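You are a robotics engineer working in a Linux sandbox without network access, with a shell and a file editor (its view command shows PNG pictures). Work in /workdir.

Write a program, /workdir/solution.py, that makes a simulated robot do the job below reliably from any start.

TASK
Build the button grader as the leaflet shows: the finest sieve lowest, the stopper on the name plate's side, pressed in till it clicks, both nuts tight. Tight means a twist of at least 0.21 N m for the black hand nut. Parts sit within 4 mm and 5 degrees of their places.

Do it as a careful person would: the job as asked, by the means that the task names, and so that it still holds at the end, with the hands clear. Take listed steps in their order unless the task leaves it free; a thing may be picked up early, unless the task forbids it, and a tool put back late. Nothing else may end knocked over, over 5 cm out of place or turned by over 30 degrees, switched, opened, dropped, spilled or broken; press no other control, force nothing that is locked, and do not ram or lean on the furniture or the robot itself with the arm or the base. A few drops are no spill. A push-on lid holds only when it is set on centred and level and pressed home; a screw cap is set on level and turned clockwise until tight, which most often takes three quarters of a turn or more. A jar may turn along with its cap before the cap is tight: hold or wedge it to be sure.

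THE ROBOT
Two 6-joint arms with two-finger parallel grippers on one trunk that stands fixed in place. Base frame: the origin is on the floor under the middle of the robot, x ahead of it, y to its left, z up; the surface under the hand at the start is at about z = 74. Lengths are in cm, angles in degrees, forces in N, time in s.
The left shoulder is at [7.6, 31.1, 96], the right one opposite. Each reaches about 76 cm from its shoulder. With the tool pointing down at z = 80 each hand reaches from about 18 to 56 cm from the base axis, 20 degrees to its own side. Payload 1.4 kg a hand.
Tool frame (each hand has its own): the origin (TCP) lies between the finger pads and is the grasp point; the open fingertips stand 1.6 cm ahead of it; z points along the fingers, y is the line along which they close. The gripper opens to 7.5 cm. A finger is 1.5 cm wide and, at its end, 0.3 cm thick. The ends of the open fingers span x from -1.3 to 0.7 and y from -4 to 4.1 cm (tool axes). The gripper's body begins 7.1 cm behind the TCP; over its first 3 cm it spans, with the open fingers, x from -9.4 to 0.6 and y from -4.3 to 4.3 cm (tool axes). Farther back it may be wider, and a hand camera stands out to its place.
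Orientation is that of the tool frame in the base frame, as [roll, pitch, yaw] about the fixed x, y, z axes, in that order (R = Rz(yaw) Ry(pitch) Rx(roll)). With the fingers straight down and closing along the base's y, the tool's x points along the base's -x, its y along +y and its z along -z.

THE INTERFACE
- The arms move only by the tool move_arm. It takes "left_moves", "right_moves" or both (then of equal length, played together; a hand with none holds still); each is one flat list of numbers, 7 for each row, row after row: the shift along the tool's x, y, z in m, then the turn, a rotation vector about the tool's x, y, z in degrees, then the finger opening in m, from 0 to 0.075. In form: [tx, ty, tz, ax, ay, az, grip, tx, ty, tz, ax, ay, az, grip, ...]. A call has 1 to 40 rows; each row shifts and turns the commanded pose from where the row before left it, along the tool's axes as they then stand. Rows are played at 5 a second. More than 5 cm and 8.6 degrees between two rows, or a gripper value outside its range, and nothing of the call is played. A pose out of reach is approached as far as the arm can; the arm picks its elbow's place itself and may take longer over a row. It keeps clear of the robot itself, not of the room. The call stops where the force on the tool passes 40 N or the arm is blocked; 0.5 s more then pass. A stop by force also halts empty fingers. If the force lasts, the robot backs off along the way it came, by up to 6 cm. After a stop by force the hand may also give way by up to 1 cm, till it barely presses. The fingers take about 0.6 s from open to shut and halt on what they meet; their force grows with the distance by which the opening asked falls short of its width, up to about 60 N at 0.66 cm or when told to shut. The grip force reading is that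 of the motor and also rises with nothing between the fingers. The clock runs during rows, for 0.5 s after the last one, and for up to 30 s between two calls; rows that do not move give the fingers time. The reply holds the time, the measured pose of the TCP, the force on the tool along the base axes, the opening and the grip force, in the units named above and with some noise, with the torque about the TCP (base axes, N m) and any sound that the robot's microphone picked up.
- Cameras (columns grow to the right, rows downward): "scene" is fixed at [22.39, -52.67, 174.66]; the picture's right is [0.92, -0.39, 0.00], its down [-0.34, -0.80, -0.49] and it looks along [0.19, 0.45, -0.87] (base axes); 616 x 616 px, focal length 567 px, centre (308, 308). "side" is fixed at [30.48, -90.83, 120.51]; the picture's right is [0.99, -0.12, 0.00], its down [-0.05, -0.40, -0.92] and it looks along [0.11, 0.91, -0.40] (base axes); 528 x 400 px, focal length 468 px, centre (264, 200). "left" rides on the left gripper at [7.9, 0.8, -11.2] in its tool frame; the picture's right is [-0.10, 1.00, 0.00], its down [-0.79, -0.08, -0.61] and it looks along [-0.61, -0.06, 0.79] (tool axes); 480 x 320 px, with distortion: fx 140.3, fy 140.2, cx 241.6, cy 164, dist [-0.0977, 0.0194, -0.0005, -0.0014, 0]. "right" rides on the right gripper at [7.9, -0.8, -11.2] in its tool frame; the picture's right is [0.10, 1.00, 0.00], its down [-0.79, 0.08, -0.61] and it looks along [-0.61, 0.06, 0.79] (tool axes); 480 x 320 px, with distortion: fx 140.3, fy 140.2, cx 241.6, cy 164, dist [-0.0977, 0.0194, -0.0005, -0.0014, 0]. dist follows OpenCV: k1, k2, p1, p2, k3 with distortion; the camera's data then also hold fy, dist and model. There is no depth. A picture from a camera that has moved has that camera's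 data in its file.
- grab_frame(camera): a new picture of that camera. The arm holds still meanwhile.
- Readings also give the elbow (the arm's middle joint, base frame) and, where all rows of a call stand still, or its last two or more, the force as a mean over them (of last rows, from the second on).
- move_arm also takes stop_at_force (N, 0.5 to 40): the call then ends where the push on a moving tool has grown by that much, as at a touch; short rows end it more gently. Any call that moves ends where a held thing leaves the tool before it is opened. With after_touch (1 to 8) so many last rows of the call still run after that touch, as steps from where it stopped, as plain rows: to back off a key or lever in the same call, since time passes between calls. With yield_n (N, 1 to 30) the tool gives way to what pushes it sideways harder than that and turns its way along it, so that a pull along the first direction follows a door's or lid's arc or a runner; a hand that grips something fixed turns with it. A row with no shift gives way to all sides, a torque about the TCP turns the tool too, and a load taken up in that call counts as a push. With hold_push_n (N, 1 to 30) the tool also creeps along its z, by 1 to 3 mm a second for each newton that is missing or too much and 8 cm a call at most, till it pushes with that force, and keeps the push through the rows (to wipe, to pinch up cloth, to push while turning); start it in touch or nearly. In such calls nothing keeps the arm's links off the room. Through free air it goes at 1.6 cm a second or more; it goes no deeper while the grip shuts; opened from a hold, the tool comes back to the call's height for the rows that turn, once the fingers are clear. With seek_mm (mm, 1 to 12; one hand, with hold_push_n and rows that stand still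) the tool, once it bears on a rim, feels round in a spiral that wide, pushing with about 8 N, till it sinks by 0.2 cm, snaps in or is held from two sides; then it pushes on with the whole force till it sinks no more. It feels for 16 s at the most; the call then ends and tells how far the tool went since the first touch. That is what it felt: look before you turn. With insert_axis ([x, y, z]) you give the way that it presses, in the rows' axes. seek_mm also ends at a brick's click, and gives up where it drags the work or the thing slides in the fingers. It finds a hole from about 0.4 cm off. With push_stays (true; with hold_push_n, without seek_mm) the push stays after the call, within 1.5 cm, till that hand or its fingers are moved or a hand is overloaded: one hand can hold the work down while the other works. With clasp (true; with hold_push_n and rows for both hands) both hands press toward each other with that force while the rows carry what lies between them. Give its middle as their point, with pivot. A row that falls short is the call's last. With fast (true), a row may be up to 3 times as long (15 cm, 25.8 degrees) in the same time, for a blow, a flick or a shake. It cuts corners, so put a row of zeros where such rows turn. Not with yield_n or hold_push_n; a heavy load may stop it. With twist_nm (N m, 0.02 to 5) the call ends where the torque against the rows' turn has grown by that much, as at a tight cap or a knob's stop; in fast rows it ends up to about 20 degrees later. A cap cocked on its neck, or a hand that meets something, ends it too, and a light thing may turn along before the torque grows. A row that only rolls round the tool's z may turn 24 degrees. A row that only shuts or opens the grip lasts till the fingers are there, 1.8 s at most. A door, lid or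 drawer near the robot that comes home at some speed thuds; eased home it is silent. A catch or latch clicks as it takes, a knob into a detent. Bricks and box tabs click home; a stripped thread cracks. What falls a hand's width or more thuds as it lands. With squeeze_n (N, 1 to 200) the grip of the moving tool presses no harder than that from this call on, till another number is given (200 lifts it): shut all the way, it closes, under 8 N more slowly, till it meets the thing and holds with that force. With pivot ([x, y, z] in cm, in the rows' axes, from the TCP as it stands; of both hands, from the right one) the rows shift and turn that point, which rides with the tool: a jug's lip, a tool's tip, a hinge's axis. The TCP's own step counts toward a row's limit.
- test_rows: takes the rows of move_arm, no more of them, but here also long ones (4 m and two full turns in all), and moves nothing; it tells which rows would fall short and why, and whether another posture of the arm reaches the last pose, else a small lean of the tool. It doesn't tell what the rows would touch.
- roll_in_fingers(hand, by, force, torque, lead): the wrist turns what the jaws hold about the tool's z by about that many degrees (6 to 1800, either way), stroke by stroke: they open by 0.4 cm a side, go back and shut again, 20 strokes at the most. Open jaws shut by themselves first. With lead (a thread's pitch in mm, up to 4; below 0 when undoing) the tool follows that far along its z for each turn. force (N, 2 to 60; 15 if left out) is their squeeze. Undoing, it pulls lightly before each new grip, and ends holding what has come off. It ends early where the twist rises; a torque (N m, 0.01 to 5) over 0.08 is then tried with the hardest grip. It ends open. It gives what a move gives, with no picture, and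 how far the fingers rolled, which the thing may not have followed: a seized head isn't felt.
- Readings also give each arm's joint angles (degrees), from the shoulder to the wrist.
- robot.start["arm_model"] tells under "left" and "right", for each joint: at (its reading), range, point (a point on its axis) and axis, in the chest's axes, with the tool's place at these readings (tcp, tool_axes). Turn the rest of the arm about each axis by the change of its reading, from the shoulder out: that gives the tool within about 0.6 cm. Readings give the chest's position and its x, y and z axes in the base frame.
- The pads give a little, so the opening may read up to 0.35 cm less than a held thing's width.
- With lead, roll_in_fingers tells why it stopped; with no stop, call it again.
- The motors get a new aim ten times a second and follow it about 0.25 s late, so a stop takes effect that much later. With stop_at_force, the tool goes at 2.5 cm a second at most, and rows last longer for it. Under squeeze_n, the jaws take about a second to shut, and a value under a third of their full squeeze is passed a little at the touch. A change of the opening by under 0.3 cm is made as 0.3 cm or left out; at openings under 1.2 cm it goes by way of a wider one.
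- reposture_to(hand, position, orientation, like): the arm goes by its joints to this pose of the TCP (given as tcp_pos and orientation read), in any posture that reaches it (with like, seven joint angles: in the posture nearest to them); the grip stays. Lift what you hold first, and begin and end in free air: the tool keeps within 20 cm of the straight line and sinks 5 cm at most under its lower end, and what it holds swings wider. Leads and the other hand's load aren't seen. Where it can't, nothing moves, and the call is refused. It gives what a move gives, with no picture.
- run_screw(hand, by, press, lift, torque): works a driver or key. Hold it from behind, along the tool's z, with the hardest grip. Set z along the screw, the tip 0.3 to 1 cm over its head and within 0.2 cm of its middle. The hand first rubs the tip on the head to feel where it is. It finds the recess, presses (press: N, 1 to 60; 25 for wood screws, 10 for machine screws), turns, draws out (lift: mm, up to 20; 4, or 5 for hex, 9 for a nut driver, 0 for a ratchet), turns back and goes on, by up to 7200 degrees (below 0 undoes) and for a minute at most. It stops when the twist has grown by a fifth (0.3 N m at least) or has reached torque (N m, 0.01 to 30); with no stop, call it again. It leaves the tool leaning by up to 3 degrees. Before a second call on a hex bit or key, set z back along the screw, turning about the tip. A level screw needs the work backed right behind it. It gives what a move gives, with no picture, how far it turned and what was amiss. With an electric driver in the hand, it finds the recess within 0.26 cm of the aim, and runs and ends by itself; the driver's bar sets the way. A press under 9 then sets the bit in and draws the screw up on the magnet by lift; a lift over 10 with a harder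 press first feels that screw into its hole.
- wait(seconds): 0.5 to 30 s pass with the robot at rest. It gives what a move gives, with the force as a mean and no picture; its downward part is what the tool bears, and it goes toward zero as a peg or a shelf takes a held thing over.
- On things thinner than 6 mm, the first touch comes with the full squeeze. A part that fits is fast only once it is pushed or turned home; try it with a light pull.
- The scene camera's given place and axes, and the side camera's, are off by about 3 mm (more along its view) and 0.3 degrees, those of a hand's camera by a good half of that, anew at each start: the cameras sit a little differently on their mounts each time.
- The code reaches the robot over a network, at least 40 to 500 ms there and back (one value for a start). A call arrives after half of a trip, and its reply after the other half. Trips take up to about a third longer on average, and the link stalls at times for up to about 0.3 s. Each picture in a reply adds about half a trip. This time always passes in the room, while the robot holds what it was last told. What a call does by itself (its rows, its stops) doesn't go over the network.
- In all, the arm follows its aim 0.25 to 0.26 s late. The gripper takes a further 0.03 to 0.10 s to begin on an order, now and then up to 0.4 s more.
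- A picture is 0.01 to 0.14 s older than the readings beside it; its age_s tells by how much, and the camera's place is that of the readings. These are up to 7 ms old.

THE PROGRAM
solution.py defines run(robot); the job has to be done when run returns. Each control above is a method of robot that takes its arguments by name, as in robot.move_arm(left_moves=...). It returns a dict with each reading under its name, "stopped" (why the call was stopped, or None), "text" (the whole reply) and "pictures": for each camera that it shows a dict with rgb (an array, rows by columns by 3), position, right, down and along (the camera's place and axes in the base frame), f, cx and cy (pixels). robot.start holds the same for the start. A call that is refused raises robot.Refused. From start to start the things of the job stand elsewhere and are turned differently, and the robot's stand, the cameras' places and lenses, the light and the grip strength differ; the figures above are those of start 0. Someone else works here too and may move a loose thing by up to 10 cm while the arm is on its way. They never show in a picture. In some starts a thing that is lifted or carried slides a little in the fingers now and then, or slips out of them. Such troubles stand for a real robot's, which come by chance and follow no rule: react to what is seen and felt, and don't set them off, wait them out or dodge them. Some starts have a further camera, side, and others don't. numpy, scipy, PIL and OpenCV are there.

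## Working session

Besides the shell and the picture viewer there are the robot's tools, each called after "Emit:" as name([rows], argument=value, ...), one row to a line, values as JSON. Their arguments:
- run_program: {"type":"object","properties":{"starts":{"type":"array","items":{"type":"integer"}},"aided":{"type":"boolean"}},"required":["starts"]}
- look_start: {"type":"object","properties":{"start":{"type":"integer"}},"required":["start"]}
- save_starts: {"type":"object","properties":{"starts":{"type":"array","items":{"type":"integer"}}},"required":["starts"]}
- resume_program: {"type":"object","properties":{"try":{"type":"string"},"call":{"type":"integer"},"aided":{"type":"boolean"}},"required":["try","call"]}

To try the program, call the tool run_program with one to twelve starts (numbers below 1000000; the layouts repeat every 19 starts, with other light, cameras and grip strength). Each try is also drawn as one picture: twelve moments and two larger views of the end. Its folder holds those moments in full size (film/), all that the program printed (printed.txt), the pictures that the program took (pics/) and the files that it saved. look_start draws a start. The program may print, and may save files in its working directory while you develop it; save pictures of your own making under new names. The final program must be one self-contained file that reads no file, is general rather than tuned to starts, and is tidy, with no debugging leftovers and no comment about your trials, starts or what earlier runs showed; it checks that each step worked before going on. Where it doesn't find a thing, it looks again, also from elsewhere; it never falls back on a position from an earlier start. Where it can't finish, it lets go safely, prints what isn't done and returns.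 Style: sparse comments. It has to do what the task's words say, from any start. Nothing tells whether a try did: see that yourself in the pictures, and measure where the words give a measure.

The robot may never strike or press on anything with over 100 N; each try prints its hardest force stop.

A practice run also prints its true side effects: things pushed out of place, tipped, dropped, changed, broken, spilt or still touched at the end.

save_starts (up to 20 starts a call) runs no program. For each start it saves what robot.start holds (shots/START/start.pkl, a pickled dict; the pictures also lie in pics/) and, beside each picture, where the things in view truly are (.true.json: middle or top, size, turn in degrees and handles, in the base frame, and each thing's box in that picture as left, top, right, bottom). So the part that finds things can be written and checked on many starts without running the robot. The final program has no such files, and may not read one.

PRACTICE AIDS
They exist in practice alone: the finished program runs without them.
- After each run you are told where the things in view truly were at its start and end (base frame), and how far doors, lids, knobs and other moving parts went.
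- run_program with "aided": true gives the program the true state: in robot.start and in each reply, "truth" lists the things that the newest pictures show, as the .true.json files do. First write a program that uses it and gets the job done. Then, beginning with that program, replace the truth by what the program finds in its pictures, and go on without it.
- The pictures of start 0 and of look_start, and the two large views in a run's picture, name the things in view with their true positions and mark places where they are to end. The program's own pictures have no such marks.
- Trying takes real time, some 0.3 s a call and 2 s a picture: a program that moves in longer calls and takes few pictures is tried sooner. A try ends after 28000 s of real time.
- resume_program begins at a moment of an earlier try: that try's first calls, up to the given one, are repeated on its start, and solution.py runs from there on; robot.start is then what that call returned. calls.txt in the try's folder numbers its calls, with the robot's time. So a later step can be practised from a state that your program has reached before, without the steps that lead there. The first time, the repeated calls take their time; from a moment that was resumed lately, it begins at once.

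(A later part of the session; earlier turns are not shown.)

```bash
cd /workdir; cat src/k_base.py my/dev.py my/dev2.py my/r1.py my/r4.py
```

```text
# ---------------------------------------------------------------- drawing the base near

GYRATION, DRAG = 10.0, 6.0
PULLS = np.array([(s, length * np.cos(a), length * np.sin(a)) for s in (1, -1) for length in (4, 8)
                  for a in np.radians(np.arange(0, 360, 30))])
# Heading off the line toward the other rod, and tilt, of a hand that takes a rod low down.
ROD_GRASPS = np.array(list(itertools.product(range(-66, 67, 22), (63, 72))), float)
ROD_HEIGHT = 8.5


def flats(B):
    """Poses on the table from an array of x, y and yaw."""
    return tool_poses(np.stack(np.broadcast_arrays(B[..., 0], B[..., 1], TABLE, B[..., 2], 0, 0), -1)) * (-1, 1, -1, 1)


def dragged(B, pulls, steps=4):
    """The places that a base slides through while one of its rods is pulled."""
    way = [B]
    for _ in range(steps):
        turn = np.radians(way[-1][..., 2])
        lever = ROD_X * pulls[..., :1] * np.stack([-np.sin(turn), np.cos(turn)], -1)
        step = pulls[..., 1:] / steps
        spin = (lever * step).sum(-1, keepdims=True) / (GYRATION ** 2 + ROD_X ** 2)
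        way.append(way[-1] + np.concatenate([step - spin * lever, np.degrees(spin)], -1))
    return np.stack(np.broadcast_arrays(*way), -2)


def rod_grasps(B, end):
    """Tool poses that hold the rod at one end of a base."""
    B, end = B[..., None, :], np.asarray(end)[..., None]
    turn = np.radians(B[..., 2])
    return tool_poses(np.stack(np.broadcast_arrays(
        B[..., 0] + end * ROD_X * np.cos(turn), B[..., 1] + end * ROD_X * np.sin(turn), TABLE + ROD_HEIGHT,
        B[..., 2] + 90 + 90 * end + ROD_GRASPS[:, 0], ROD_GRASPS[:, 1], 0), -1))


def intrusion(B, P):
    """How deep the deepest of the points lies inside each base's outline."""
    W = flats(B)
    local = np.einsum("...ni,...ij->...nj", P[:, :2] - W[..., None, :2, 3], W[..., :2, :2])
    return (SHAPES["base"].high[:2] - np.abs(local)).min(-1).max(-1)


class Hauler(Handler):
    def top_cost(self, B):
        """How awkward the bar and the nuts would be with the base at each place."""
        W, arms = flats(B), self.arms.values()
        options = [grasp for grasp in grasps("bar") if grasp.family[0] in (10, 20, 30, 40) and grasp.family[1] in (-2, 0)]
        T = raised(W, ROD_SHOULDER + 4.2)[:, None] @ np.array([grasp.T for grasp in options])
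        q = np.array([arm.rough_angles(T) for arm in arms])
        bar = 6 * shortfall(slack(q), 0, 14) + np.square(q[..., 4:] / (55, 100)).sum(-1) + [grasp.cost for grasp in options]
        cost = np.minimum(bar.min((0, 2)), 12) + 0.06 * np.abs(B[:, 1] - np.median([thing.W[1, 3] for thing in self.loose]))
        for end in (1, -1):
            rod = W[:, :2, 3] + end * ROD_X * W[:, :2, 0]
            away = np.min([norm(rod - arm.origin[:2, 3]) for arm in arms], 0)
            cost += np.clip(away - 43, 0, 4) ** 2 / 8 + np.maximum(away - 47, 0) + np.maximum(33 - away, 0)
        return cost + sum(self.shadow_cost(W, thing) for thing in self.loose if thing.kind not in TRAYS)

    def shadow_cost(self, W, thing):
        """How much the base would be in the way of an arm that reaches low for a far part."""
        berths = [np.zeros(len(W))]
        for arm in self.arms.values():
            line = (thing.W - arm.origin)[:2, 3]
            posts = np.array([W[:, :2, 3] + end * ROD_X * W[:, :2, 0] for end in (1, 0, -1)]) - arm.origin[:2, 3]
            apart = norm(posts - np.clip(posts @ line / (line @ line), 0, 1)[..., None] * line) - [[0], [6.5], [0]]
            berths.append(apart.min(0) + np.maximum(58 - norm(line), 0) - np.maximum(norm(line) - 68, 0) * 3)
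        return 2 * np.clip((8.5 - np.max(berths, 0)) / 3, 0, 2) ** 2

    def plan_pulls(self, banned):
        """A beam search for the pulls that bring the base well within reach; returns them with the places passed."""
        start = np.array([*self.base.W[:2, 3], yaw_of(self.base.W)])
        outline = np.array([(x, y, 0, 1) for x in (-11.5, -4, 4, 11.5) for y in (-7, 0, 7)]).T
        parts = [apply(thing.W, thing.shape.points[thing.shape.rank < 20 / len(thing.shape.rank)]) for thing in self.loose]
        B, effort, hits, pulls = start[None], np.zeros(1), np.zeros((1, len(parts)), bool), np.zeros((1, 0), int)
        best = (self.top_cost(B)[0] - 1, pulls[0])
        for level in range(6):
            before, pull = np.divmod(np.arange(len(B) * len(PULLS)), len(PULLS))
            way = dragged(B[before], PULLS[pull])[:, ::2]
            margin = lookup(self.world.table, np.swapaxes(flats(way) @ outline, -1, -2)).min(-1)
            T = rod_grasps(way[:, ::2], PULLS[pull, :1])
            ease = np.max([slack(arm.rough_angles(T)).min(1) for arm in self.arms.values()], (0, 2))
            keep = (margin[:, 1:].min(1) >= np.minimum(margin[:, 0], 3)) & (ease > 4) & ~(np.isin(pull, banned) & (level == 0))
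            if not keep.any():
                break
            before, pull, way = before[keep], pull[keep], way[keep]
            hits = hits[before] | np.array([intrusion(way[:, 1:], P).max(1) > -1.5 for P in parts]).T
            B, pulls = way[:, -1], np.c_[pulls[before], pull]
            effort = effort[before] + 0.3 + 0.03 * norm(PULLS[pull, 1:]) + shortfall(ease[keep], 3, 12)
            total = self.top_cost(B) + effort + 0.8 * hits.sum(1)
            order = np.argsort(total)
            order = order[np.sort(np.unique((B[order] / (2.5, 2.5, 12)).round(), axis=0, return_index=True)[1])[:30]]
            if total[order[0]] < best[0]:
                best = (total[order[0]], pulls[order[0]])
            B, effort, hits, pulls = B[order], effort[order], hits[order], pulls[order]
        places = [start]
        for pull in best[1]:
            places += list(dragged(places[-1], PULLS[pull])[1:])
        return best[1], np.array(places)

    def stand_ins(self, B):
        base = Body(flats(B), kind="base")
        return [base] + [Body(thing.T, base, thing.kind) for thing in self.built]

    def pull(self, pull, way):
        """Takes a rod low down and draws it; returns False where no hand can."""
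        ends = rod_grasps(way[[0, -1]], pull[0])
        back = ends[0].copy()
        back[:, :2, 3] -= 4.5 * unit(back[:, :2, 2])
        costs = {arm: Planner(self.world, arm, neighbour=False).pose_costs(3.4, ends[0], back)
                 + Planner(self.world, arm, self.loose, False).pose_costs(3.4, ends[1]) for arm in self.arms.values()}
        arm = min(costs, key=lambda arm: costs[arm].min())
        k, base = costs[arm].argmin(), self.base
        if np.isinf(costs[arm][k]):
            return False
        grasp, ready = inv(base.W) @ ends[0][k], inv(base.W) @ back[k]
        self.rest(self.world.other(arm))
        self.travel(arm, base.W @ ready, 3.4)
        if not seen(self.sight(arm, base, spread(base, 0.05, 0, 0.2, 0))):
            self.lose(base, "is not where it was")
        self.reach(arm, base.W @ ready, 0.3)
        self.reach(arm, base.W @ grasp, 0.2)
        self.grip(arm, 0, 35)
        if abs(arm.width - 1.35) > 0.4:
            raise Trouble("the rod was not gripped")
        lead = arm.lead.copy()
        for B in way[1:]:
            arm.unsettle(2)
            self.play({arm: arm.route([coordinates(flats(B) @ grasp)], 0.25)}, force=DRAG * unit(np.r_[pull[1:], 0]))
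            W = arm.hand.W @ inv(grasp)
            rod = apply(W, (pull[0] * ROD_X, 0, ROD_HEIGHT))[:2] - apply(base.W, (pull[0] * ROD_X, 0, 0))[:2]
            now = dragged(np.array([*base.W[:2, 3], yaw_of(base.W)]), np.r_[pull[0], rod])[-1]
            self.world.hang(base, None, flats(now), spread(base, 0.4, 0.15, 3, 0.02))
            self.loosen_stack(0.05)
            self.world.look(arm.name, "scene")
        arm.lead = lead
        self.play({arm: [arm.linkage.q] * 3}, False)
        self.grip(arm, 3.4)
        self.slide(arm, shifted(arm.hand.W, np.r_[-4.5 * unit(arm.hand.W[:2, 2]), 0]))
        if not seen(self.sight(arm, base, spread(base, 0.2, 0.05, 1, 0), "scene")):
            self.lose(base, "did not follow the pull")
        return True

    def shut_in(self, thing, later):
        """Whether a part that is easily picked now would be hard to pick beside the moved base."""
        if norm((thing.W - later[0].W)[:2, 3]) > 28:
            return False
        then = cheapest(self.options(thing.kind, thing.W, later + [other for other in self.loose if other is not thing]))
        return then > 8 and then > cheapest(self.pick_options(thing)) + 4

    def set_aside(self, thing, way):
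        picks, later = self.pick_options(thing), self.stand_ins(way[-1])
        seat = next(seat for kind, seat in SEATS[len(self.built):] if kind == thing.kind)
        places = self.seat_options(thing.kind, later[0].W @ seat, later) if thing.kind == "bar" else {}
        _, move, W = self.best_detour(thing, picks, places, later, [Body(flats(B), kind="base") for B in way]) \
            if picks else (0, None, None)
        if move:
            self.pick(thing, move)
            self.set_down(move.arm, W)
        return move is not None

    def draw_near(self):
        """Walks the base, rod by rod, to where the hands can work on its top; parts in the way are set aside first."""
        banned, moved = [], []
        for _ in range(30):
            pulls, way = self.plan_pulls(banned)
            if not len(pulls):
                return
            near = [thing for thing in self.loose if intrusion(way[1:5], apply(thing.W, thing.shape.points)).max() > -1.2]
            hidden = (thing for thing in self.loose if thing not in moved and self.shut_in(thing, self.stand_ins(way[-1])))
            thing = near[0] if near else next(hidden, None)
            moved.append(thing)
            if not (thing and self.set_aside(thing, way)):
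                banned = [] if not near and self.pull(PULLS[pulls[0]], way[:5]) else banned + [pulls[0]]

# ---- dev hooks
import pickle, time, traceback, os
np.set_printoptions(precision=2,suppress=True,linewidth=200)
LOG=open('log.txt','a',buffering=1);T0=time.time();CALLS=[0]
def say(*a): print('%4.0f #%d'%(time.time()-T0,CALLS[0]),*a,file=LOG)
def draw(e,k=2):
    im=cv2.resize(e.view.rgb[:,:,::-1].astype(np.uint8),None,fx=k,fy=k,interpolation=cv2.INTER_CUBIC)
    if len(e.owner):
        W=np.array([b.W for b in e.bodies])[e.owner];uv=e.view.project(np.einsum('nij,nj->ni',W[:,:3,:3],e.local)+W[:,:3,3])
        for u,h in zip(uv,e.match): cv2.circle(im,tuple(int(round(((x+.5)*k-.5)*16)) for x in u),10,(0,255,0) if h>.5 else (0,255,255) if h>.15 else (0,0,255),-1,cv2.LINE_AA,4)
    return im
NAME={'grader base':'base','white catch pan':'white','wooden lid':'lid','cross bar':'bar','rubber buffer':'buffer','orange stopper':'stopper','black hand nut':'nut'}
class Proxy:
    def __init__(s,r): s.r=r;s.start=r.start;s.Refused=r.Refused;s.truth=None
    def __getattr__(s,n):
        f=getattr(s.r,n)
        def g(**k):
            CALLS[0]+=1;o=f(**k)
            if o.get('truth'): s.truth=o['truth']
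            if o.get('stopped'): say('STOPPED',o['stopped'])
            for l in o.get('text','').split('\n'):
                if n!='grab_frame' and not l.startswith(('clock','left_','right_','chest','left joints','right joints')): say('TEXT',l)
            return o
        return g
_look=World.look
def look(s,*n,**k):
    r=_look(s,*n,**k)
    if s.things and s.table is not None:
        for name,e in zip(n,s.belief.edges): cv2.imwrite('o%04d_%s.jpg'%(CALLS[0],name),draw(e),[cv2.IMWRITE_JPEG_QUALITY,88])
    return r
World.look=look
def true_rel(m,kind,near=None):
    """true centre of a thing in the true base's frame, yaw against the base, tilt"""
    tr=m.robot.truth or [];T=[t for t in tr if NAME.get(t['name'],t['name'].split()[0])==kind and 'box' not in t['name']]
    b=[t for t in tr if t['name']=='grader base']
    if b: m.tb=flat(*b[0]['centre'][:2],TABLE,b[0]['yaw'])
    if not T or not hasattr(m,'tb'): return None
    t=min(T,key=lambda t:norm(np.array(t['centre'])-near)) if near is not None else T[0]
    return apply(inv(m.tb),t['centre']),round(wrap(t['yaw']-yaw_of(m.tb)),1),t.get('tilt')
def save_state(m,name):
    r=m.robot;m.robot=m.world.robot=None;v=m.world.views;m.world.views=v[-2:];e=m.belief.edges;m.belief.edges=None
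    ids={id(s):k for k,s in SHAPES.items()}
    class P(pickle.Pickler):
        def persistent_id(s,o):
            if id(o) in ids: return ('shape',ids[id(o)])
            if isinstance(o,type) and globals().get(o.__name__) is o and o.__module__==Body.__module__: return ('class',o.__name__)
        def reducer_override(s,o):
            if type(o).__module__==Body.__module__ and not isinstance(o,(type,tuple)) and hasattr(o,'__dict__'): return (object.__new__,(type(o),),o.__dict__)
            return NotImplemented
    try: P(open(name+'.pkl','wb')).dump((CALLS[0],m.__dict__))
    except Exception as x: say('save failed',x)
    m.robot=m.world.robot=r;m.world.views=v;m.belief.edges=e;say('STATE',name)
def load_state(cls,robot,path):
    class U(pickle.Unpickler):
        def persistent_load(s,p): return SHAPES[p[1]] if p[0]=='shape' else globals()[p[1]]
    m=object.__new__(cls);CALLS[0],d=U(open(path,'rb')).load();m.__dict__.update(d);m.robot=m.world.robot=robot
    return m
def wrapm(cls,name,before=None,after=None):
    f=getattr(cls,name)
    def g(s,*a,**k):
        if before: before(s,*a,**k)
        r=f(s,*a,**k)
        if after: after(s,r,*a,**k)
        return r
    setattr(cls,name,g)
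def xy(T): return np.r_[T[:2,3],yaw_of(T)].round(1)
def tr(s,th):
    t=true_rel(s,th.kind,th.W[:3,3]+(0,0,th.shape.middle[2]))
    return '' if t is None else 'TRUE %s %s %s'%(t[0]-(0,0,th.shape.middle[2]),t[1],t[2])
def a_sight(s,r,arm,th,sigma,*c):
    rel=untwist(inv(s.base.W)@th.W) if th is not s.base else xy(th.W)
    say('  sight',th.kind,r.round(),'rel',rel,tr(s,th) if th is not s.base else xy(getattr(s,'tb',np.eye(4))),'hand' if arm.held is th else '', untwist(s.T0@th.T) if arm.held is th and hasattr(s,'T0') else '')
    if th is s.base: true_rel(s,'base')
wrapm(Handler,'sight',None,a_sight)
def b_pick(s,th,m): s.T0=m.place.T;say('pick',th.kind,xy(th.W),m.arm.name,'%.1f'%m.cost,m.pick.family)
wrapm(Handler,'pick',b_pick)
wrapm(Handler,'set_down',lambda s,a,W:say('set_down',xy(W)))
wrapm(Handler,'enter',lambda s,a,W:say('enter'),lambda s,r,a,W:(say('entered'),save_state(s,'in%d'%len(s.built))))
wrapm(Handler,'let_go',lambda s,a,p:say('let_go'))
wrapm(Handler,'best_detour',None,lambda s,r,*a:say('detour',a[0].kind,'%.1f'%r[0]))
wrapm(Hauler,'plan_pulls',None,lambda s,r,b:say('pulls',PULLS[r[0]].round().tolist(),r[1][0],r[1][-1],s.top_cost(r[1][[0,-1]])))
wrapm(Hauler,'pull',None,lambda s,r,p,w:say('pulled',r,'wanted',w[-1],'got',xy(s.base.W)))
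wrapm(Builder,'step',lambda s:(save_state(s,'step%d'%len(s.built)+('_%d'%s.setbacks if s.setbacks else '')),say('==',(SEATS+[('end',)])[len(s.built)][0])))
wrapm(Builder,'turn',None,lambda s,r,a,n,g,x,y,*p,**k:k.get('free') or say('  turn %.0f %.0f'%(x,y),a.torque,'lag',a.lag-a.lead[:,0],'h %.2f'%(n.W[2,3]-97.7)))
wrapm(Mover,'grip',None,lambda s,r,a,o,*k:o or say('  width',a.width))
wrapm(Handler,'check_hold',None,lambda s,r,arm,*a,**k:a_sight(s,r,arm,arm.held,0))
wrapm(Handler,'wiggle',lambda s,*a:say('wiggle'))
wrapm(Handler,'nest',lambda s,a,W:say('nest'),lambda s,r,a,W:say('nested'))
def b_reach(s,*a,**k): s.c0=CALLS[0]
def a_reach(s,r,arm,T,*a,**k): say('    reach',CALLS[0]-s.c0,'err',(arm.hand.W-T)[:3,3],'lead',*arm.lead.T)
wrapm(Mover,'reach',b_reach,a_reach)
def show_stack(s):
    t={x['name'].split()[0]:x for x in (s.robot.truth or []) if 'box' not in x['name']}
    if 'grader' not in t: return
    b=t['grader'];W=flat(*b['centre'][:2],TABLE,b['yaw']);n=[{'lid':'wooden'}.get(x.kind,x.kind) for x in s.built if x.kind in TRAYS+('lid',)]
    say('  stack true',xy(W),*[apply(inv(W),t[k]['centre'])[:2].round(1) for k in n if k in t],'est',*[x.T[:2,3].round(1) for x in s.built[:7]])
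wrapm(Hauler,'pull',None,lambda s,*a:show_stack(s))
wrapm(Handler,'centre',lambda s,*a:show_stack(s),lambda s,*a:show_stack(s))
wrapm(Handler,'centre',lambda s,*a:save_state(s,'cen%d'%len(s.built)))
def all_true(s):
    s.robot.grab_frame(camera='scene')
    say('  truth',*['%s %s %s/%s;'%(t['name'].split()[-1] if 'sieve' not in t['name'] else t['name'].split()[0],np.round(t['centre'],1).tolist(),t['yaw'],t.get('tilt')) for t in (s.robot.truth or []) if 'box' not in t['name'] and (t.get('tilt') or 0)>4])
_init=Trouble.__init__
def _t(s,*a): say('TROUBLE',*a);Exception.__init__(s,*a)
Trouble.__init__=_t
wrapm(Builder,'recover',lambda s:(save_state(s,'rec%d'%CALLS[0]),say('recover')))
wrapm(World,'search',None,lambda s,r,k,*c:say('search',[x for x in KIT if len(s.all(x))<KIT[x]]))
wrapm(World,'free_fit',None,lambda s,r,k,*a:say('free_fit',k,'%.1f'%r.score,xy(r.thing.W),'z %.1f lean %.0f'%(r.thing.W[2,3],lean_of(r.thing.W))))
wrapm(Builder,'true_up',lambda s:show_stack(s),lambda s,r:show_stack(s))
wrapm(Hauler,'set_aside',lambda s,t,w:say('set_aside',t.kind))
def run(robot):
    m=Builder(Proxy(robot))
    try:
        m.build();say('DONE');print('DONE')
    except Exception as why: say(traceback.format_exc());print(traceback.format_exc()[-150:]);m.give_up(why)
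# practice only: lets parts fall on other things, to try the recovery
_nest=Builder.nest;DROPPED=set()
def nest(s,arm,seat):
    th=arm.held
    if th.kind in DROPPED: return _nest(s,arm,seat)
    DROPPED.add(th.kind);rng=np.random.default_rng(int(abs(th.W[0,3])*100));best=None
    for _ in range(60):
        o=rng.choice([t for t in s.world.things if t is not th and t.shape.radius>3 and t not in s.built])
        W=flat(*(o.W[:2,3]+unit(rng.normal(size=2))*rng.uniform(5,10)),TABLE+rng.uniform(7,14),yaw_of(th.W)+rng.normal(0,20))
        T=(W@inv(th.T))[None];c=Planner(s.world,arm).pose_costs(3,T)[0]
        if c<5 and Planner(s.world,arm).distances(apply(W,th.shape.points)).min()>1 and lookup(s.world.table,W[:3,3])>9: best=W;break
    if best is None: return _nest(s,arm,seat)
    s.travel(arm,best@inv(th.T));say('DROP on',o.kind,xy(best));s.grip(arm,4);s.grip(arm,0);all_true(s);raise Trouble('dropped')
Builder.nest=nest
def run(robot):
    m=Builder(Proxy(robot));step=Builder.step
    def st(s):
        if len(s.built)>=4: s.finished=True
        else: step(s)
    Builder.step=st
    try:
        m.build();say('DONE');print('DONE')
    except Exception as why: say(traceback.format_exc());print(traceback.format_exc()[-150:]);m.give_up(why)
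```

```bash
cd /workdir; cat my/lg.py; tail -80 runs/034_start0/log.txt | cut -c1-260
```

```text
import sys,re,glob
# lg.py run [exclude-regex] [from-call] [to-call]
f=sorted(glob.glob('/workdir/runs/%s*/log.txt'%sys.argv[1]))[0]
ex=sys.argv[2] if len(sys.argv)>2 else '^$';a=int(sys.argv[3]) if len(sys.argv)>3 else 0;b=int(sys.argv[4]) if len(sys.argv)>4 else 1e9
n=0
for l in open(f):
    m=re.match(r' *\d+ #(\d+)',l)
    if m: n=int(m[1]);l=l[l.index('#'):]
    if re.search(ex,l) or not a<=n<=b or re.match(r'\s+[~^]+$',l): continue
    l=re.sub(r' +',' ',l.rstrip());l=l.replace('[ ','[').replace(' ]',']');l=re.sub(r'(?<!\d)0\.(?=\d)','.',l);l=re.sub(r'-?(?<!\d)0\.(?!\d)','0',l);l=re.sub(r'(\d)\.(?!\d)',r'\1',l)
    print(l[:200])
2668 #1218   sight stopper [26. 15.] rel [-0.11 -3.04 19.14  0.84  0.66  0.01] TRUE [-0.1  -2.6  18.89] -18.0 0 hand [  0.29  -0.78  -0.58 -19.33  -2.94  19.43]
2668 #1218   stack true [ 43.5   1.2 -90. ] [-0.1  0. ] [-0.1  0.1] [-0.2  0.2] [-0.2  0.3] [-0.1  0.3] [ 9.2 -0.1] [-0.1  0.4] est [-0.1 -0.1] [-0.1  0.2] [-0.1  0.2] [-0.2  0.3] [-0.1  0.2] [-0.1  0.4] [-0.   0.5]
2668 #1218 let_go
2672 #1223     reach 1 err [-0.08 -0.08 -0.03] lead [ 0.03 -0.79  0.65 -0.64 -0.73  0.94] [0.29 0.54 0.8  0.65 0.48 0.26]
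2674 #1225   width 2.79
2676 #1227   sight stopper [26. 15.] rel [-0.09 -3.   19.17  1.15  0.61  0.04] TRUE [-0.   -2.6  18.89] -18.0 0 hand [  0.25  -0.67  -0.56 -19.94  -3.66  19.67]
2676 #1227 STATE cen13
2676 #1227   stack true [ 43.5   1.2 -90. ] [-0.1  0. ] [-0.1  0.1] [-0.2  0.2] [-0.2  0.3] [-0.1  0.3] [ 9.2 -0.1] [0.  0.4] est [-0.1 -0.1] [-0.1  0.2] [-0.1  0.2] [-0.2  0.3] [-0.1  0.3] [-0.1  0.4] [0.  0.4]
2689 #1235   sight stopper [25. 16.] rel [-0.02 -2.96 19.16  0.52  0.69 -0.07] TRUE [-0.   -2.5  18.89] -18.0 0 hand [  0.27  -0.7   -0.56 -19.82  -3.37  19.63]
2701 #1242   sight stopper [26. 15.] rel [-0.04 -2.96 19.15  0.56  0.44 -0.1 ] TRUE [-0.   -2.5  18.89] -18.0 0 hand [  0.28  -0.71  -0.56 -19.61  -3.27  19.62]
2714 #1249   sight stopper [25. 17.] rel [-0.04 -3.02 19.18 -0.1   0.46 -0.18] TRUE [-0.   -2.5  18.89] -18.0 0 hand [  0.27  -0.74  -0.52 -20.13  -3.23  19.59]
2714 #1249   stack true [ 43.5   1.2 -90. ] [-0.1  0. ] [-0.1  0.1] [-0.2  0.2] [-0.2  0.3] [-0.1  0.3] [ 9.2 -0.1] [0.  0.5] est [-0.1 -0.1] [-0.1  0.2] [-0.1  0.2] [-0.2  0.3] [-0.1  0.3] [-0.1  0.5] [0.  0.5]
2714 #1249 let_go
2719 #1254     reach 1 err [-0.06  0.02  0.06] lead [ 0.08 -0.65  0.48 -0.47 -0.73  0.94] [0.29 0.62 0.71 0.56 0.48 0.26]
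2721 #1256   width 2.73
2723 #1258   sight stopper [27. 14.] rel [-0.11 -2.94 19.23 -0.02  0.43 -0.1 ] TRUE [-0.1  -2.5  18.89] -18.0 0 hand [  0.22  -0.68  -0.61 -20.02  -3.32  19.71]
2723 #1258 STATE cen13
2723 #1258   stack true [ 43.5   1.2 -90. ] [-0.1  0. ] [-0.1  0.1] [-0.2  0.2] [-0.2  0.3] [-0.1  0.3] [ 9.2 -0.1] [0.  0.5] est [-0.1 -0.1] [-0.1  0.2] [-0.1  0.2] [-0.2  0.3] [-0.1  0.3] [-0.1  0.5] [0.  0.5]
2736 #1266   sight stopper [27. 20.] rel [-0.13 -3.03 19.16  0.67  0.65  0.03] TRUE [-0.1  -2.6  18.89] -19.0 0 hand [  0.25  -0.74  -0.67 -19.91  -3.3   19.71]
2747 #1273   sight stopper [27. 19.] rel [-0.15 -3.08 19.16  0.48  0.7  -0.13] TRUE [-0.1  -2.6  18.89] -19.0 0 hand [  0.26  -0.75  -0.66 -19.28  -3.14  19.72]
2755 #1278   sight stopper [30. 24.] rel [-0.14 -3.02 19.13  1.88  0.25 -0.1 ] TRUE [-0.1  -2.6  18.89] -19.0 0 hand [  0.25  -0.72  -0.7  -17.74  -3.32  19.82]
2755 #1278   stack true [ 43.5   1.2 -90. ] [-0.1  0. ] [-0.2  0.1] [-0.2  0.2] [-0.2  0.3] [-0.1  0.3] [ 9.2 -0.1] [0.  0.4] est [-0.1 -0.1] [-0.1  0.2] [-0.2  0.2] [-0.2  0.3] [-0.1  0.3] [-0.1  0.5] [0.  0.5]
2755 #1278 let_go
2759 #1282 TROUBLE the stack stands out of line
2759 #1282 STATE rec1282
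2759 #1282 recover
2763 #1285 STATE step13_5
2763 #1285 == end
2763 #1285   stack true [ 43.5   1.2 -90. ] [-0.1  0. ] [-0.2  0.1] [-0.2  0.2] [-0.2  0.3] [-0.1  0.3] [ 9.2 -0.1] [0.  0.4] est [-0.2 -0.1] [-0.1  0.2] [-0.1  0.2] [-0.2  0.3] [-0.1  0.4] [-0.1  0.5] [-0.   0.5]
2768 #1290     reach 2 err [ 0.05 -0.06 -0.12] lead [ 0.02 -1.06  0.67 -0.41 -0.73  0.94] [0.28 0.63 0.59 0.62 0.48 0.25]
2770 #1292   width 2.82
2773 #1294   sight stopper [31. 22.] rel [-0.14 -2.86 19.08  2.23  0.32 -0.05] TRUE [-0.1  -2.6  18.89] -19.0 0 hand [  0.25  -0.7   -0.51 -19.85  -3.52  19.99]
2773 #1294 STATE cen13
2773 #1294   stack true [ 43.5   1.2 -90. ] [-0.1  0. ] [-0.2  0.1] [-0.2  0.2] [-0.2  0.3] [-0.1  0.3] [ 9.2 -0.1] [0.  0.4] est [-0.2 -0.1] [-0.1  0.2] [-0.1  0.2] [-0.2  0.3] [-0.1  0.4] [-0.1  0.5] [-0.   0.5]
2781 #1299   sight stopper [29. 19.] rel [-0.06 -2.99 19.1   1.06  0.35  0.24] TRUE [-0.   -2.6  18.89] -19.0 0 hand [  0.26  -0.72  -0.51 -19.1   -3.14  19.97]
2790 #1305   sight stopper [29. 21.] rel [-0.11 -2.99 19.1   1.48  0.09  0.02] TRUE [-0.1  -2.6  18.89] -19.0 0 hand [  0.26  -0.71  -0.5  -17.79  -3.08  20.02]
2797 #1310   sight stopper [26. 17.] rel [-0.07 -3.01 19.17  0.25 -0.24  0.01] TRUE [-0.   -2.5  18.89] -19.0 0 hand [  0.26  -0.73  -0.45 -17.51  -3.19  20.05]
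2797 #1310   stack true [ 43.5   1.2 -90. ] [-0.1  0. ] [-0.2  0.1] [-0.2  0.2] [-0.2  0.3] [-0.1  0.3] [ 9.2 -0.1] [0.  0.5] est [-0.1 -0.1] [-0.1  0.2] [-0.2  0.2] [-0.2  0.3] [-0.1  0.3] [-0.1  0.4] [0.  0.5]
2797 #1310 let_go
2802 #1316     reach 2 err [-0.07  0.04  0.  ] lead [ 0.02 -0.93  0.58 -0.39 -0.53  1.17] [0.28 0.6  0.64 0.57 0.48 0.26]
2804 #1318   width 2.73
2806 #1320   sight stopper [29. 20.] rel [-0.3  -2.87 19.11  0.81 -0.18  0.23] TRUE [-0.3  -2.6  18.89] -19.0 0 hand [  0.28  -0.6   -0.77 -19.03  -3.63  19.81]
2806 #1320 STATE cen13
2806 #1320   stack true [ 43.5   1.2 -90. ] [-0.1  0. ] [-0.2  0.1] [-0.2  0.2] [-0.2  0.3] [-0.2  0.3] [ 9.2 -0.1] [-0.3  0.4] est [-0.1 -0.1] [-0.1  0.2] [-0.1  0.2] [-0.2  0.3] [-0.2  0.2] [-0.2  0.4] [-0.2  0.5]
2816 #1327   sight stopper [34. 28.] rel [-0.11 -3.07 19.07  1.42  0.43  0.02] TRUE [-0.1  -2.8  18.89] -20.0 0 hand [  0.27  -0.61  -0.83 -17.93  -3.67  19.87]
2827 #1334   sight stopper [35. 26.] rel [-0.08 -3.07 19.09  1.46  0.36 -0.25] TRUE [-0.1  -2.7  18.89] -21.0 0 hand [  0.27  -0.61  -0.83 -16.74  -3.62  19.92]
2835 #1339   sight stopper [31. 20.] rel [-0.19 -2.98 19.14  0.83  0.68 -0.19] TRUE [-0.2  -2.6  18.89] -21.0 0 hand [  0.26  -0.61  -0.8  -16.17  -3.39  19.91]
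2835 #1339   stack true [ 43.5   1.2 -90. ] [-0.1  0. ] [-0.1  0.1] [-0.2  0.2] [-0.1  0.3] [-0.1  0.3] [ 9.2 -0.1] [-0.1  0.4] est [-0.1 -0.1] [-0.1  0.2] [-0.1  0.2] [-0.2  0.3] [-0.1  0.3] [-0.2  0.4] [-0.1  0.4]
2835 #1339 let_go
2839 #1344     reach 1 err [0.05 0.04 0.04] lead [ 0.02 -0.93  0.52 -0.37 -0.62  1.39] [0.28 0.61 0.77 0.65 0.48 0.26]
2842 #1346   width 2.82
2844 #1348   sight stopper [29. 20.] rel [-0.3  -2.89 19.1   1.23  0.72 -0.06] TRUE [-0.3  -2.7  18.89] -21.0 0 hand [  0.35  -0.83  -0.7  -19.65  -3.8   19.57]
2844 #1348 STATE cen13
2844 #1348   stack true [ 43.5   1.2 -90. ] [-0.1  0. ] [-0.1  0.1] [-0.2  0.2] [-0.1  0.3] [-0.1  0.3] [ 9.2 -0.1] [-0.2  0.3] est [-0.1 -0.1] [-0.1  0.2] [-0.1  0.2] [-0.1  0.3] [-0.1  0.3] [-0.2  0.4] [-0.2  0.4]
2853 #1354   sight stopper [33. 18.] rel [-0.17 -3.13 19.04  0.96  0.75  0.23] TRUE [-0.1  -2.9  18.89] -21.0 0 hand [  0.35  -0.86  -0.75 -19.05  -3.63  19.57]
2863 #1361   sight stopper [35. 25.] rel [-0.1  -3.   19.07  2.08  0.54 -0.12] TRUE [-0.1  -2.7  18.89] -21.0 0 hand [  0.34  -0.85  -0.72 -17.59  -3.49  19.62]
2872 #1367   sight stopper [34. 24.] rel [-0.18 -2.94 19.08  1.5   0.44 -0.1 ] TRUE [-0.2  -2.6  18.89] -21.0 0 hand [  0.35  -0.85  -0.72 -16.61  -3.36  19.65]
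2872 #1367   stack true [ 43.5   1.2 -90. ] [-0.1  0. ] [-0.1  0.1] [-0.1  0.2] [-0.1  0.3] [-0.1  0.3] [ 9.2 -0.1] [-0.1  0.4] est [-0.1 -0.1] [-0.1  0.2] [-0.1  0.2] [-0.1  0.3] [-0.1  0.3] [-0.1  0.4] [-0.1  0.4]
2872 #1367 let_go
2877 #1371 TROUBLE the stack stands out of line
2877 #1371 Traceback (most recent call last):
  File "solution.py", line 2225, in run
    m.build();say('DONE');print('DONE')
    ~~~~~~~^^
  File "solution.py", line 2085, in build
    self.step()
    ~~~~~~~~~^^
  File "solution.py", line 2173, in g
    r=f(s,*a,**k)
  File "solution.py", line 2061, in step
    self.true_up()
    ~~~~~~~~~~~~^^
  File "solution.py", line 2173, in g
    r=f(s,*a,**k)
  File "solution.py", line 2008, in true_up
    raise Trouble("the stack stands out of line")
<run_path>.Trouble: the stack stands out of line

2877 #1371 STATE rec1371
2877 #1371 recover
```

```bash
cd /workdir; for d in runs/032_start* runs/034_start*; do echo $d; grep "stack true" $d/log.txt | tail -1 | cut -c1-250; done
```

```text
runs/032_start1
1151 #353   stack true [ 45.1   9.4 177. ] [-0.1  0.1] [-0.1  0.1] [-0.1 -0. ] [-0.1  0.1] [-0.   0.2] [20.8 42.6] [-0.1  0.3] est [-0.1  0.1] [-0.1  0.1] [-0.1 -0.1] [-0.1  0. ] [-0.   0.1] [0.  0.1] [-0.   0.2]
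runs/032_start12
1283 #461   stack true [ 40.  -14.5 -99. ] [-0.1 -0. ] [-0.2 -0. ] [-0.2 -0. ] [-0.2 -0.1] [-0.1 -0. ] [22.3  9.7] [-0.1  0.2] est [-0.1  0. ] [-0.2  0.1] [-0.2 -0. ] [-0.1 -0. ] [-0.1 -0. ] [-0.   0.1] [-0.1  0.1]
runs/032_start13
1480 #526   stack true [  43.     3.1 -104. ] [-0.   0.1] [-0.   0.1] [-0.   0.1] [0.1 0. ] [ 0.1 -0.1] [19.8 13.8] [0.1 0. ] est [-0.1  0.1] [-0.1  0.1] [-0.1  0.1] [-0.  0.] [ 0. -0.] [ 0.1 -0. ] [0.1 0. ]
runs/032_start14
1343 #426   stack true [ 43.6  -6.8 -70. ] [-0.1  0.1] [-0.1  0.1] [-0.1  0.3] [-0.2  0.2] [-0.   0.2] [34.2 -8.7] [-0.2  0.1] est [-0.1  0.1] [-0.1  0.1] [-0.1  0.1] [-0.1  0.2] [-0.1  0.1] [-0.1  0.1] [-0.2  0. ]
runs/032_start15
1247 #401   stack true [ 52.9   4.9 -95. ] [0. 0.] [0. 0.] [0. 0.] [0. 0.] [ 0.  -0.1] [45.9  2.1] [-0.1 -0.1] est [-0. -0.] [-0.1  0. ] [-0.1  0. ] [-0.1  0. ] [-0.1 -0.1] [-0.1 -0.1] [-0.1 -0. ]
runs/032_start2
1007 #312   stack true [  43.4   12.6 -172. ] [-0.  -0.1] [-0.  -0.1] [ 0.1 -0.1] [ 0.1 -0. ] [0.1 0.1] [23.4 27.4] [0.1 0.1] est [-0.1 -0. ] [-0.1 -0.1] [ 0. -0.] [ 0. -0.] [0. 0.] [0.1 0.1] [0.1 0.1]
runs/032_start3
 994 #347   stack true [  40.7    6.1 -115. ] [0. 0.] [0.  0.1] [0.1 0. ] [0.1 0. ] [0.1 0. ] [33.4  9.4] [0.  0.1] est [0. 0.] [0.1 0.1] [0.1 0. ] [ 0.1 -0. ] [ 0.1 -0.1] [0.1 0. ] [0.  0.2]
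runs/032_start5
1934 #662   stack true [  41.1   -2.8 -107. ] [-0.   0.1] [-0.1  0.1] [-0.2  0.2] [-0.1  0.1] [-0.   0.1] [ 9.2 13.7] [-0.   0.1] est [-0.   0.1] [-0.2  0.1] [-0.2  0.1] [-0.2  0.1] [-0.1  0. ] [-0.1  0. ] [-0.1  0. ]
runs/032_start6
1468 #440   stack true [60.4  9.6 39. ] [-0.1  0.1] [-0.1  0.1] [-0.1 -0. ] [-0.1 -0.1] [ 0.  -0.1] [-37.3 -10.1] est [-0.   0.1] [0. 0.] [-0.1 -0.1] [ 0.  -0.1] [-0.  -0.2] [-0.  -0.1]
runs/032_start7
1236 #416   stack true [ 50.2   8.  -90. ] [-0.1  0. ] [-0.1  0.1] [-0.1  0.2] [-0.2  0.1] [-0.1  0.2] [40.1  7.1] [-0.1  0.1] est [-0.1  0. ] [-0.1  0. ] [-0.2  0.1] [-0.2  0.1] [-0.1  0.1] [-0.1  0.1] [-0.1  0.1]
runs/032_start8
 686 #244   stack true [  37.2   12.6 -107. ] [-0.   0.1] [-0.   0.1] [-0.1  0.1] [-0.2  0.2] [-0.1  0.1] [30.  18.3] est [0.1 0.1] [-0.1  0.1] [-0.1  0.1] [-0.2  0.1] [-0.1  0.1] [-0.1  0.2]
runs/032_start9
1210 #406   stack true [  42.4    4.3 -111. ] [ 0.  -0.1] [-0.1 -0.1] [-0.1 -0. ] [-0.1 -0. ] [-0.1 -0. ] [37.6 14.9] [0. 0.] est [ 0.  -0.1] [-0.1 -0.1] [-0.1 -0.1] [-0.1 -0.1] [-0.1 -0. ] [-0.1  0. ] [-0.1 -0. ]
runs/034_start0
2872 #1367   stack true [ 43.5   1.2 -90. ] [-0.1  0. ] [-0.1  0.1] [-0.1  0.2] [-0.1  0.3] [-0.1  0.3] [ 9.2 -0.1] [-0.1  0.4] est [-0.1 -0.1] [-0.1  0.2] [-0.1  0.2] [-0.1  0.3] [-0.1  0.3] [-0.1  0.4] [-0.1  0.4]
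runs/034_start1
1703 #743   stack true [  35.1    2.9 -155. ] [0. 0.] [0. 0.] [-0.  -0.1] [0. 0.] [-0.1  0. ] [ 9.3 -0. ] [0. 0.] est [-0.   0.1] [-0.1 -0. ] [-0.1 -0. ] [-0.1 -0. ] [-0.1  0. ] [-0.1 -0. ] [-0.  -0.1]
runs/034_start10
2411 #1001   stack true [ 41.3  -5.8 -58. ] [-0.1  0.1] [-0.   0.1] [-0.1  0.2] [-0.1  0.1] [-0.1  0.1] [ 9.2 -0.1] [-0.   0.1] est [-0.   0.2] [-0.   0.1] [-0.1  0.1] [-0.1  0.1] [-0.1  0. ] [-0.1  0.1] [-0.   0.2]
runs/034_start11
1766 #781   stack true [  42.3    5.  -112. ] [-0.1 -0. ] [-0.1 -0. ] [-0.1 -0. ] [-0.1 -0. ] [-0.2 -0.1] [9.2 0. ] [-0.  -0.2] est [-0.1  0. ] [-0.1 -0. ] [-0.1 -0. ] [-0.1  0. ] [-0.2  0. ] [-0.1 -0. ] [-0.  -0.1]
runs/034_start14
1739 #733   stack true [  41.9  -14.2 -103. ] [-0.1  0.1] [-0.1 -0. ] [-0.1 -0. ] [0. 0.] [-0.   0.1] [9.2 0.1] [-0.   0.1] est [-0.1  0.1] [-0.1  0.1] [-0.1  0. ] [-0.1  0.1] [-0.   0.1] [-0.   0.2] [-0.1  0.1]
runs/034_start15
1698 #699   stack true [ 38.7  -8.2 -82. ] [-0.1  0. ] [-0.1  0. ] [-0.1  0. ] [0. 0.] [0. 0.] [9.2 0. ] [-0.1  0.1] est [0.  0.1] [-0.1  0.1] [-0.1  0.1] [-0.1  0.1] [-0.   0.1] [-0.   0.1] [-0.1  0.2]
runs/034_start16
1474 #650   stack true [  44.9    1.1 -108. ] [-0.  0.] [-0.   0.1] [-0.  0.] [-0.  0.] [ 0.  -0.1] [-9.3  0. ] [-0.1 -0. ] est [ 0.1 -0.2] [-0.1  0.1] [0.  0.2] [-0.   0.1] [-0.   0.1] [-0.1  0.1] [-0.1  0.1]
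runs/034_start17
 348 #136   stack true [47.5 14.9 87. ] [ 0.  -0.1] [ 0.  -0.1] [-0.1 -0. ] est [-0. -0.] [-0.1 -0.1] [-0.1 -0. ]
runs/034_start18
runs/034_start4
1785 #774   stack true [ 45.4  -0.9 -78. ] [0. 0.] [-0.  -0.1] [0. 0.] [-0.  -0.1] [ 0.1 -0.1] [ 9.2 -0.1] [ 0.2 -0. ] est [-0.1  0.1] [-0.1  0. ] [-0. -0.] [-0. -0.] [ 0.  -0.1] [ 0.1 -0. ] [0.1 0. ]
runs/034_start6
 163 #57   stack true [60.4  9.6 39. ] est
runs/034_start7
1714 #810   stack true [  42.8    2.2 -103. ] [-0.1 -0. ] [-0.1  0.1] [-0.1  0.2] [-0.1  0.1] [0. 0.] [9.1 0.1] [-0.1 -0.1] est [0.1 0.1] [-0.1  0.1] [-0.1  0.1] [-0.1  0.1] [-0.   0.1] [0. 0.] [-0.  0.]
```

```bash
cd /workdir; python3 my/lg.py 034_start0 'reach|STATE|pull|turn' 440 900 | grep -E "stack|==|TROUBLE|stopper" | cut -c1-220
```

```text
#446 sight stopper [33 24] rel [-.08 -2.94 20.36 -.82 .68 -.6] TRUE [-.2 -2.1 19.99] -87.0 6 hand [.14 -.77 .66 -6.68 -.74 -.13]
#453 sight stopper [33 24] rel [.01 -2.95 20.24 -.53 .15 -1.08] TRUE [-.1 -2.1 19.89] -87.0 6 hand [.14 -.76 .65 -6.71 -.77 -.13]
#460 sight stopper [33 26] rel [-.04 -3.1 20.16 -.62 .36 -2.68] TRUE [-.1 -2.3 19.79] -89.0 6 hand [.14 -.76 .66 -6.67 -.74 -.13]
#467 sight stopper [33 23] rel [.02 -3.29 20.15 -1.11 -.64 .92] TRUE [-.1 -2.5 19.79] -85.0 5 hand [.14 -.76 .66 -6.62 -.75 -.13]
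#469 sight stopper [33 24] rel [-.01 -3.26 19.84 -.86 -.54 -.46] TRUE [-.1 -2.4 19.49] -86.0 5 hand [.14 -.76 .69 -6.3 -.76 -.12]
#471 sight stopper [22 17] rel [-.03 -3.4 19.55 -.03 .28 -.21] TRUE [-.2 -2.6 19.19] -86.0 6 hand [.14 -.76 .67 -6.37 -.74 -.12]
#472 TROUBLE the stopper would not go in
#476 sight stopper [46 39] rel [-16.72 -4.71 3.05 -.19 -.08 52.53] TRUE [-17.2 -4.3 2.69] -33.0 7 hand [.15 -.74 .67 -6.5 -.64 -.12]
#481 sight stopper [48 43] rel [-17.18 -4.71 .03 -.16 .09 52.65] TRUE [-17.2 -4.6 .09] -33.0 0
#485 == stopper
#485 pick stopper [39 18.2 -37.3] left 4.6 25
#487 sight stopper [42 33] rel [-17.21 -4.65 .02 -.17 -.02 -17.36] TRUE [-17.2 -4.6 .09] -33.0 0
#491 sight stopper [47 37] rel [-17.21 -4.63 .02 -.16 -.02 -17.36] TRUE [-17.2 -4.6 .09] -33.0 0
#495 sight stopper [34 25] rel [-17.17 -4.57 .01 -.14 -.03 -17.36] TRUE [-17.2 -4.6 .09] -33.0 0
#497 sight stopper [34 29] rel [-17.26 -4.8 4.08 .51 .01 -17.36] TRUE [-17.3 -4.8 4.09] -33.0 0 hand [.04 .02 .05 .4 .22 .03]
#500 sight stopper [34 18] rel [-.12 -2.68 20.62 -.5 -.14 -.5] TRUE [-.2 -2.7 20.79] -16.0 0 hand [.03 .01 -.01 .16 .2 .03]
#506 sight stopper [34 17] rel [-.02 -2.76 20.22 -1.44 .36 -1.64] TRUE [0 -2.7 20.39] -17.0 1 hand [.03 0 0 .05 .3 .03]
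#508 sight stopper [30 15] rel [.01 -2.74 19.28 -1.24 1.04 -.24] TRUE [0 -2.7 19.29] -16.0 2 hand [.02 -.03 .08 1.03 .42 .03]
#510 sight stopper [31 20] rel [-.02 -2.78 19.02 .62 -.01 -.16] TRUE [0 -2.7 18.99] -16.0 1 hand [.02 -.05 .12 1.68 .49 .03]
#521 sight stopper [31 21] rel [-.04 -2.72 18.93 .7 .09 -.25] TRUE [-.1 -2.7 18.89] -15.0 0 hand [.02 -.06 .15 2.22 .44 .02]
#521 stack true [43.4 1.2 -90] [-.1 .1] [-.2 .2] [-.2 .2] [-.2 .3] [-.2 .4] [22.5 5.5] [-.1 .3] est [0 .2] [-.2 .2] [-.2 .2] [-.2 .3] [-.2 .4] [-.1 .4] [0 .3]
#527 sight stopper [30 18] rel [-.12 -3 18.98 .83 -.02 -.1] TRUE [-.1 -3 18.89] -15.0 0 hand [.01 -.07 .18 2.89 .2 .02]
#532 sight stopper [32 20] rel [-.05 -2.97 18.98 .5 -.06 .08] TRUE [-.1 -3 18.89] -15.0 0 hand [.02 -.07 .18 3.24 .19 .02]
#537 sight stopper [32 21] rel [-.07 -2.97 18.98 .3 -.22 -.17] TRUE [-.1 -2.9 18.89] -15.0 0 hand [.02 -.07 .19 3.55 .1 .01]
#537 stack true [43.4 1.2 -90] [-.1 .1] [-.2 .2] [-.2 .1] [-.2 .1] [-.2 0] [22.5 5.5] [-.1 .1] est [0 .2] [-.2 .2] [-.2 .1] [-.2 .2] [-.2 0] [-.1 0] [-.1 .1]
#541 sight stopper [59 51] rel [-.06 -2.94 18.96 .41 -.15 -.17] TRUE [-.1 -2.9 18.89] -15.0 0
#541 == bar
#579 == buffer
#608 == buffer
#639 == nut
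#729 == nut
#811 == end
#811 stack true [43.5 1.2 -90] [-.1 0] [-.2 .1] [-.2 .1] [-.2 .1] [-.2 .1] [9.2 -.1] [-.1 .2] est [0 .1] [-.2 .2] [-.2 .1] [-.2 .1] [-.2 .1] [-.1 .1] [-.1 .1]
#821 sight stopper [32 23] rel [-.01 -2.84 18.94 1.6 .32 -.16] TRUE [0 -2.8 18.89] -15.0 0 hand [.3 -.67 -.53 -19.98 -3.7 19.86]
#821 stack true [43.5 1.2 -90] [-.1 0] [-.2 .1] [-.2 .1] [-.2 .1] [-.2 .2] [9.2 -.1] [0 .2] est [0 0] [-.1 .1] [-.2 .1] [-.2 .1] [-.2 .1] [-.1 .1] [0 .2]
#829 sight stopper [31 25] rel [-.06 -2.9 18.97 .97 .24 -.44] TRUE [-.1 -2.8 18.89] -15.0 0 hand [.31 -.69 -.52 -19.19 -3.36 19.84]
#835 sight stopper [30 25] rel [-.05 -2.89 18.99 1.27 .22 -.25] TRUE [-.1 -2.7 18.89] -14.0 0 hand [.31 -.7 -.49 -18.29 -3.13 19.85]
#842 sight stopper [31 21] rel [.08 -2.89 18.99 1.27 .22 -.26] TRUE [.1 -2.7 18.89] -14.0 0 hand [.32 -.7 -.48 -17.46 -2.86 19.84]
#842 stack true [43.5 1.2 -90] [-.1 0] [-.1 .1] [-.1 .1] [-.1 .1] [-.1 .2] [9.2 -.1] [0 .3] est [0 -.1] [-.1 .1] [-.1 .1] [-.1 .1] [-.1 .1] [0 .2] [0 .3]
#853 sight stopper [36 27] rel [.23 -2.81 18.98 1.69 .27 -.23] TRUE [.2 -2.7 18.89] -14.0 0 hand [.32 -.67 -.8 -19.7 -3.5 19.83]
#853 stack true [43.5 1.2 -90] [-.1 0] [-.1 .1] [-.1 .1] [-.1 .1] [0 .2] [9.2 -.1] [.1 .3] est [0 -.1] [-.1 .1] [-.1 .1] [-.1 .1] [0 .1] [0 .2] [.1 .3]
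#858 sight stopper [34 23] rel [.12 -2.88 19.06 1.53 .35 -.25] TRUE [.1 -2.7 18.99] -14.0 1 hand [.32 -.66 -.78 -18.6 -3 19.8]
#864 sight stopper [34 24] rel [.04 -2.87 19.03 1.98 .27 -.36] TRUE [0 -2.7 18.89] -13.0 0 hand [.31 -.65 -.77 -17.11 -2.46 19.78]
#872 sight stopper [34 25] rel [-.07 -2.87 19.03 1.51 .32 -.22] TRUE [-.1 -2.7 18.89] -13.0 0 hand [.3 -.63 -.79 -15.67 -1.86 19.75]
#872 stack true [43.5 1.2 -90] [-.1 0] [-.1 .1] [-.1 .1] [-.1 .1] [-.1 .2] [9.2 -.1] [-.2 .3] est [0 -.1] [-.1 .1] [-.1 .1] [-.1 .1] [-.1 .1] [-.2 .2] [-.2 .3]
#881 sight stopper [33 29] rel [.01 -2.84 19.01 1.96 .38 -.21] TRUE [0 -2.7 18.89] -13.0 0 hand [.27 -.63 -.69 -19.47 -3.49 19.7]
#881 stack true [43.5 1.2 -90] [-.1 0] [-.1 .1] [-.1 .1] [-.1 .1] [-.1 .2] [9.2 -.1] [-.1 .3] est [0 -.1] [-.1 .1] [-.1 .1] [-.1 .1] [-.1 .2] [-.1 .2] [-.1 .3]
#889 sight stopper [33 29] rel [.01 -3.01 19 1.27 .4 -.34] TRUE [0 -2.7 18.89] -13.0 0 hand [.28 -.62 -.71 -18.36 -2.97 19.67]
#896 sight stopper [31 26] rel [.03 -3.02 19.04 1.3 .22 -.21] TRUE [0 -2.7 18.99] -13.0 0 hand [.29 -.62 -.69 -16.97 -2.72 19.69]
```

```bash
cd /workdir; ls runs/034_start0 | head -20; ls runs/034_start0/film; ls runs/034_start0/ | grep o08
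```

```text
calls.txt
cen0.pkl
cen1.pkl
cen13.pkl
cen2.pkl
cen3.pkl
cen4.pkl
cen5.pkl
cen6.pkl
cen7.pkl
film
film.png
in10.pkl
in11.pkl
in12.pkl
in7.pkl
in8.pkl
in9.pkl
log.txt
o0032_left.jpg
00_0s.png
01_2042s.png
02_2248s.png
03_2375s.png
04_2438s.png
05_2508s.png
06_2555s.png
07_2604s.png
08_2632s.png
09_2663s.png
10_2689s.png
11_2721s.png
o0811_left.jpg
o0811_scene.jpg
o0815_right.jpg
o0815_scene.jpg
o0821_right.jpg
o0821_scene.jpg
o0829_right.jpg
o0829_scene.jpg
o0835_right.jpg
o0835_scene.jpg
o0842_right.jpg
o0842_scene.jpg
o0846_right.jpg
o0846_scene.jpg
o0853_right.jpg
o0853_scene.jpg
o0858_right.jpg
o0858_scene.jpg
o0864_right.jpg
o0864_scene.jpg
o0872_right.jpg
o0872_scene.jpg
o0876_right.jpg
o0876_scene.jpg
o0881_right.jpg
o0881_scene.jpg
o0889_right.jpg
o0889_scene.jpg
o0896_right.jpg
o0896_scene.jpg
```

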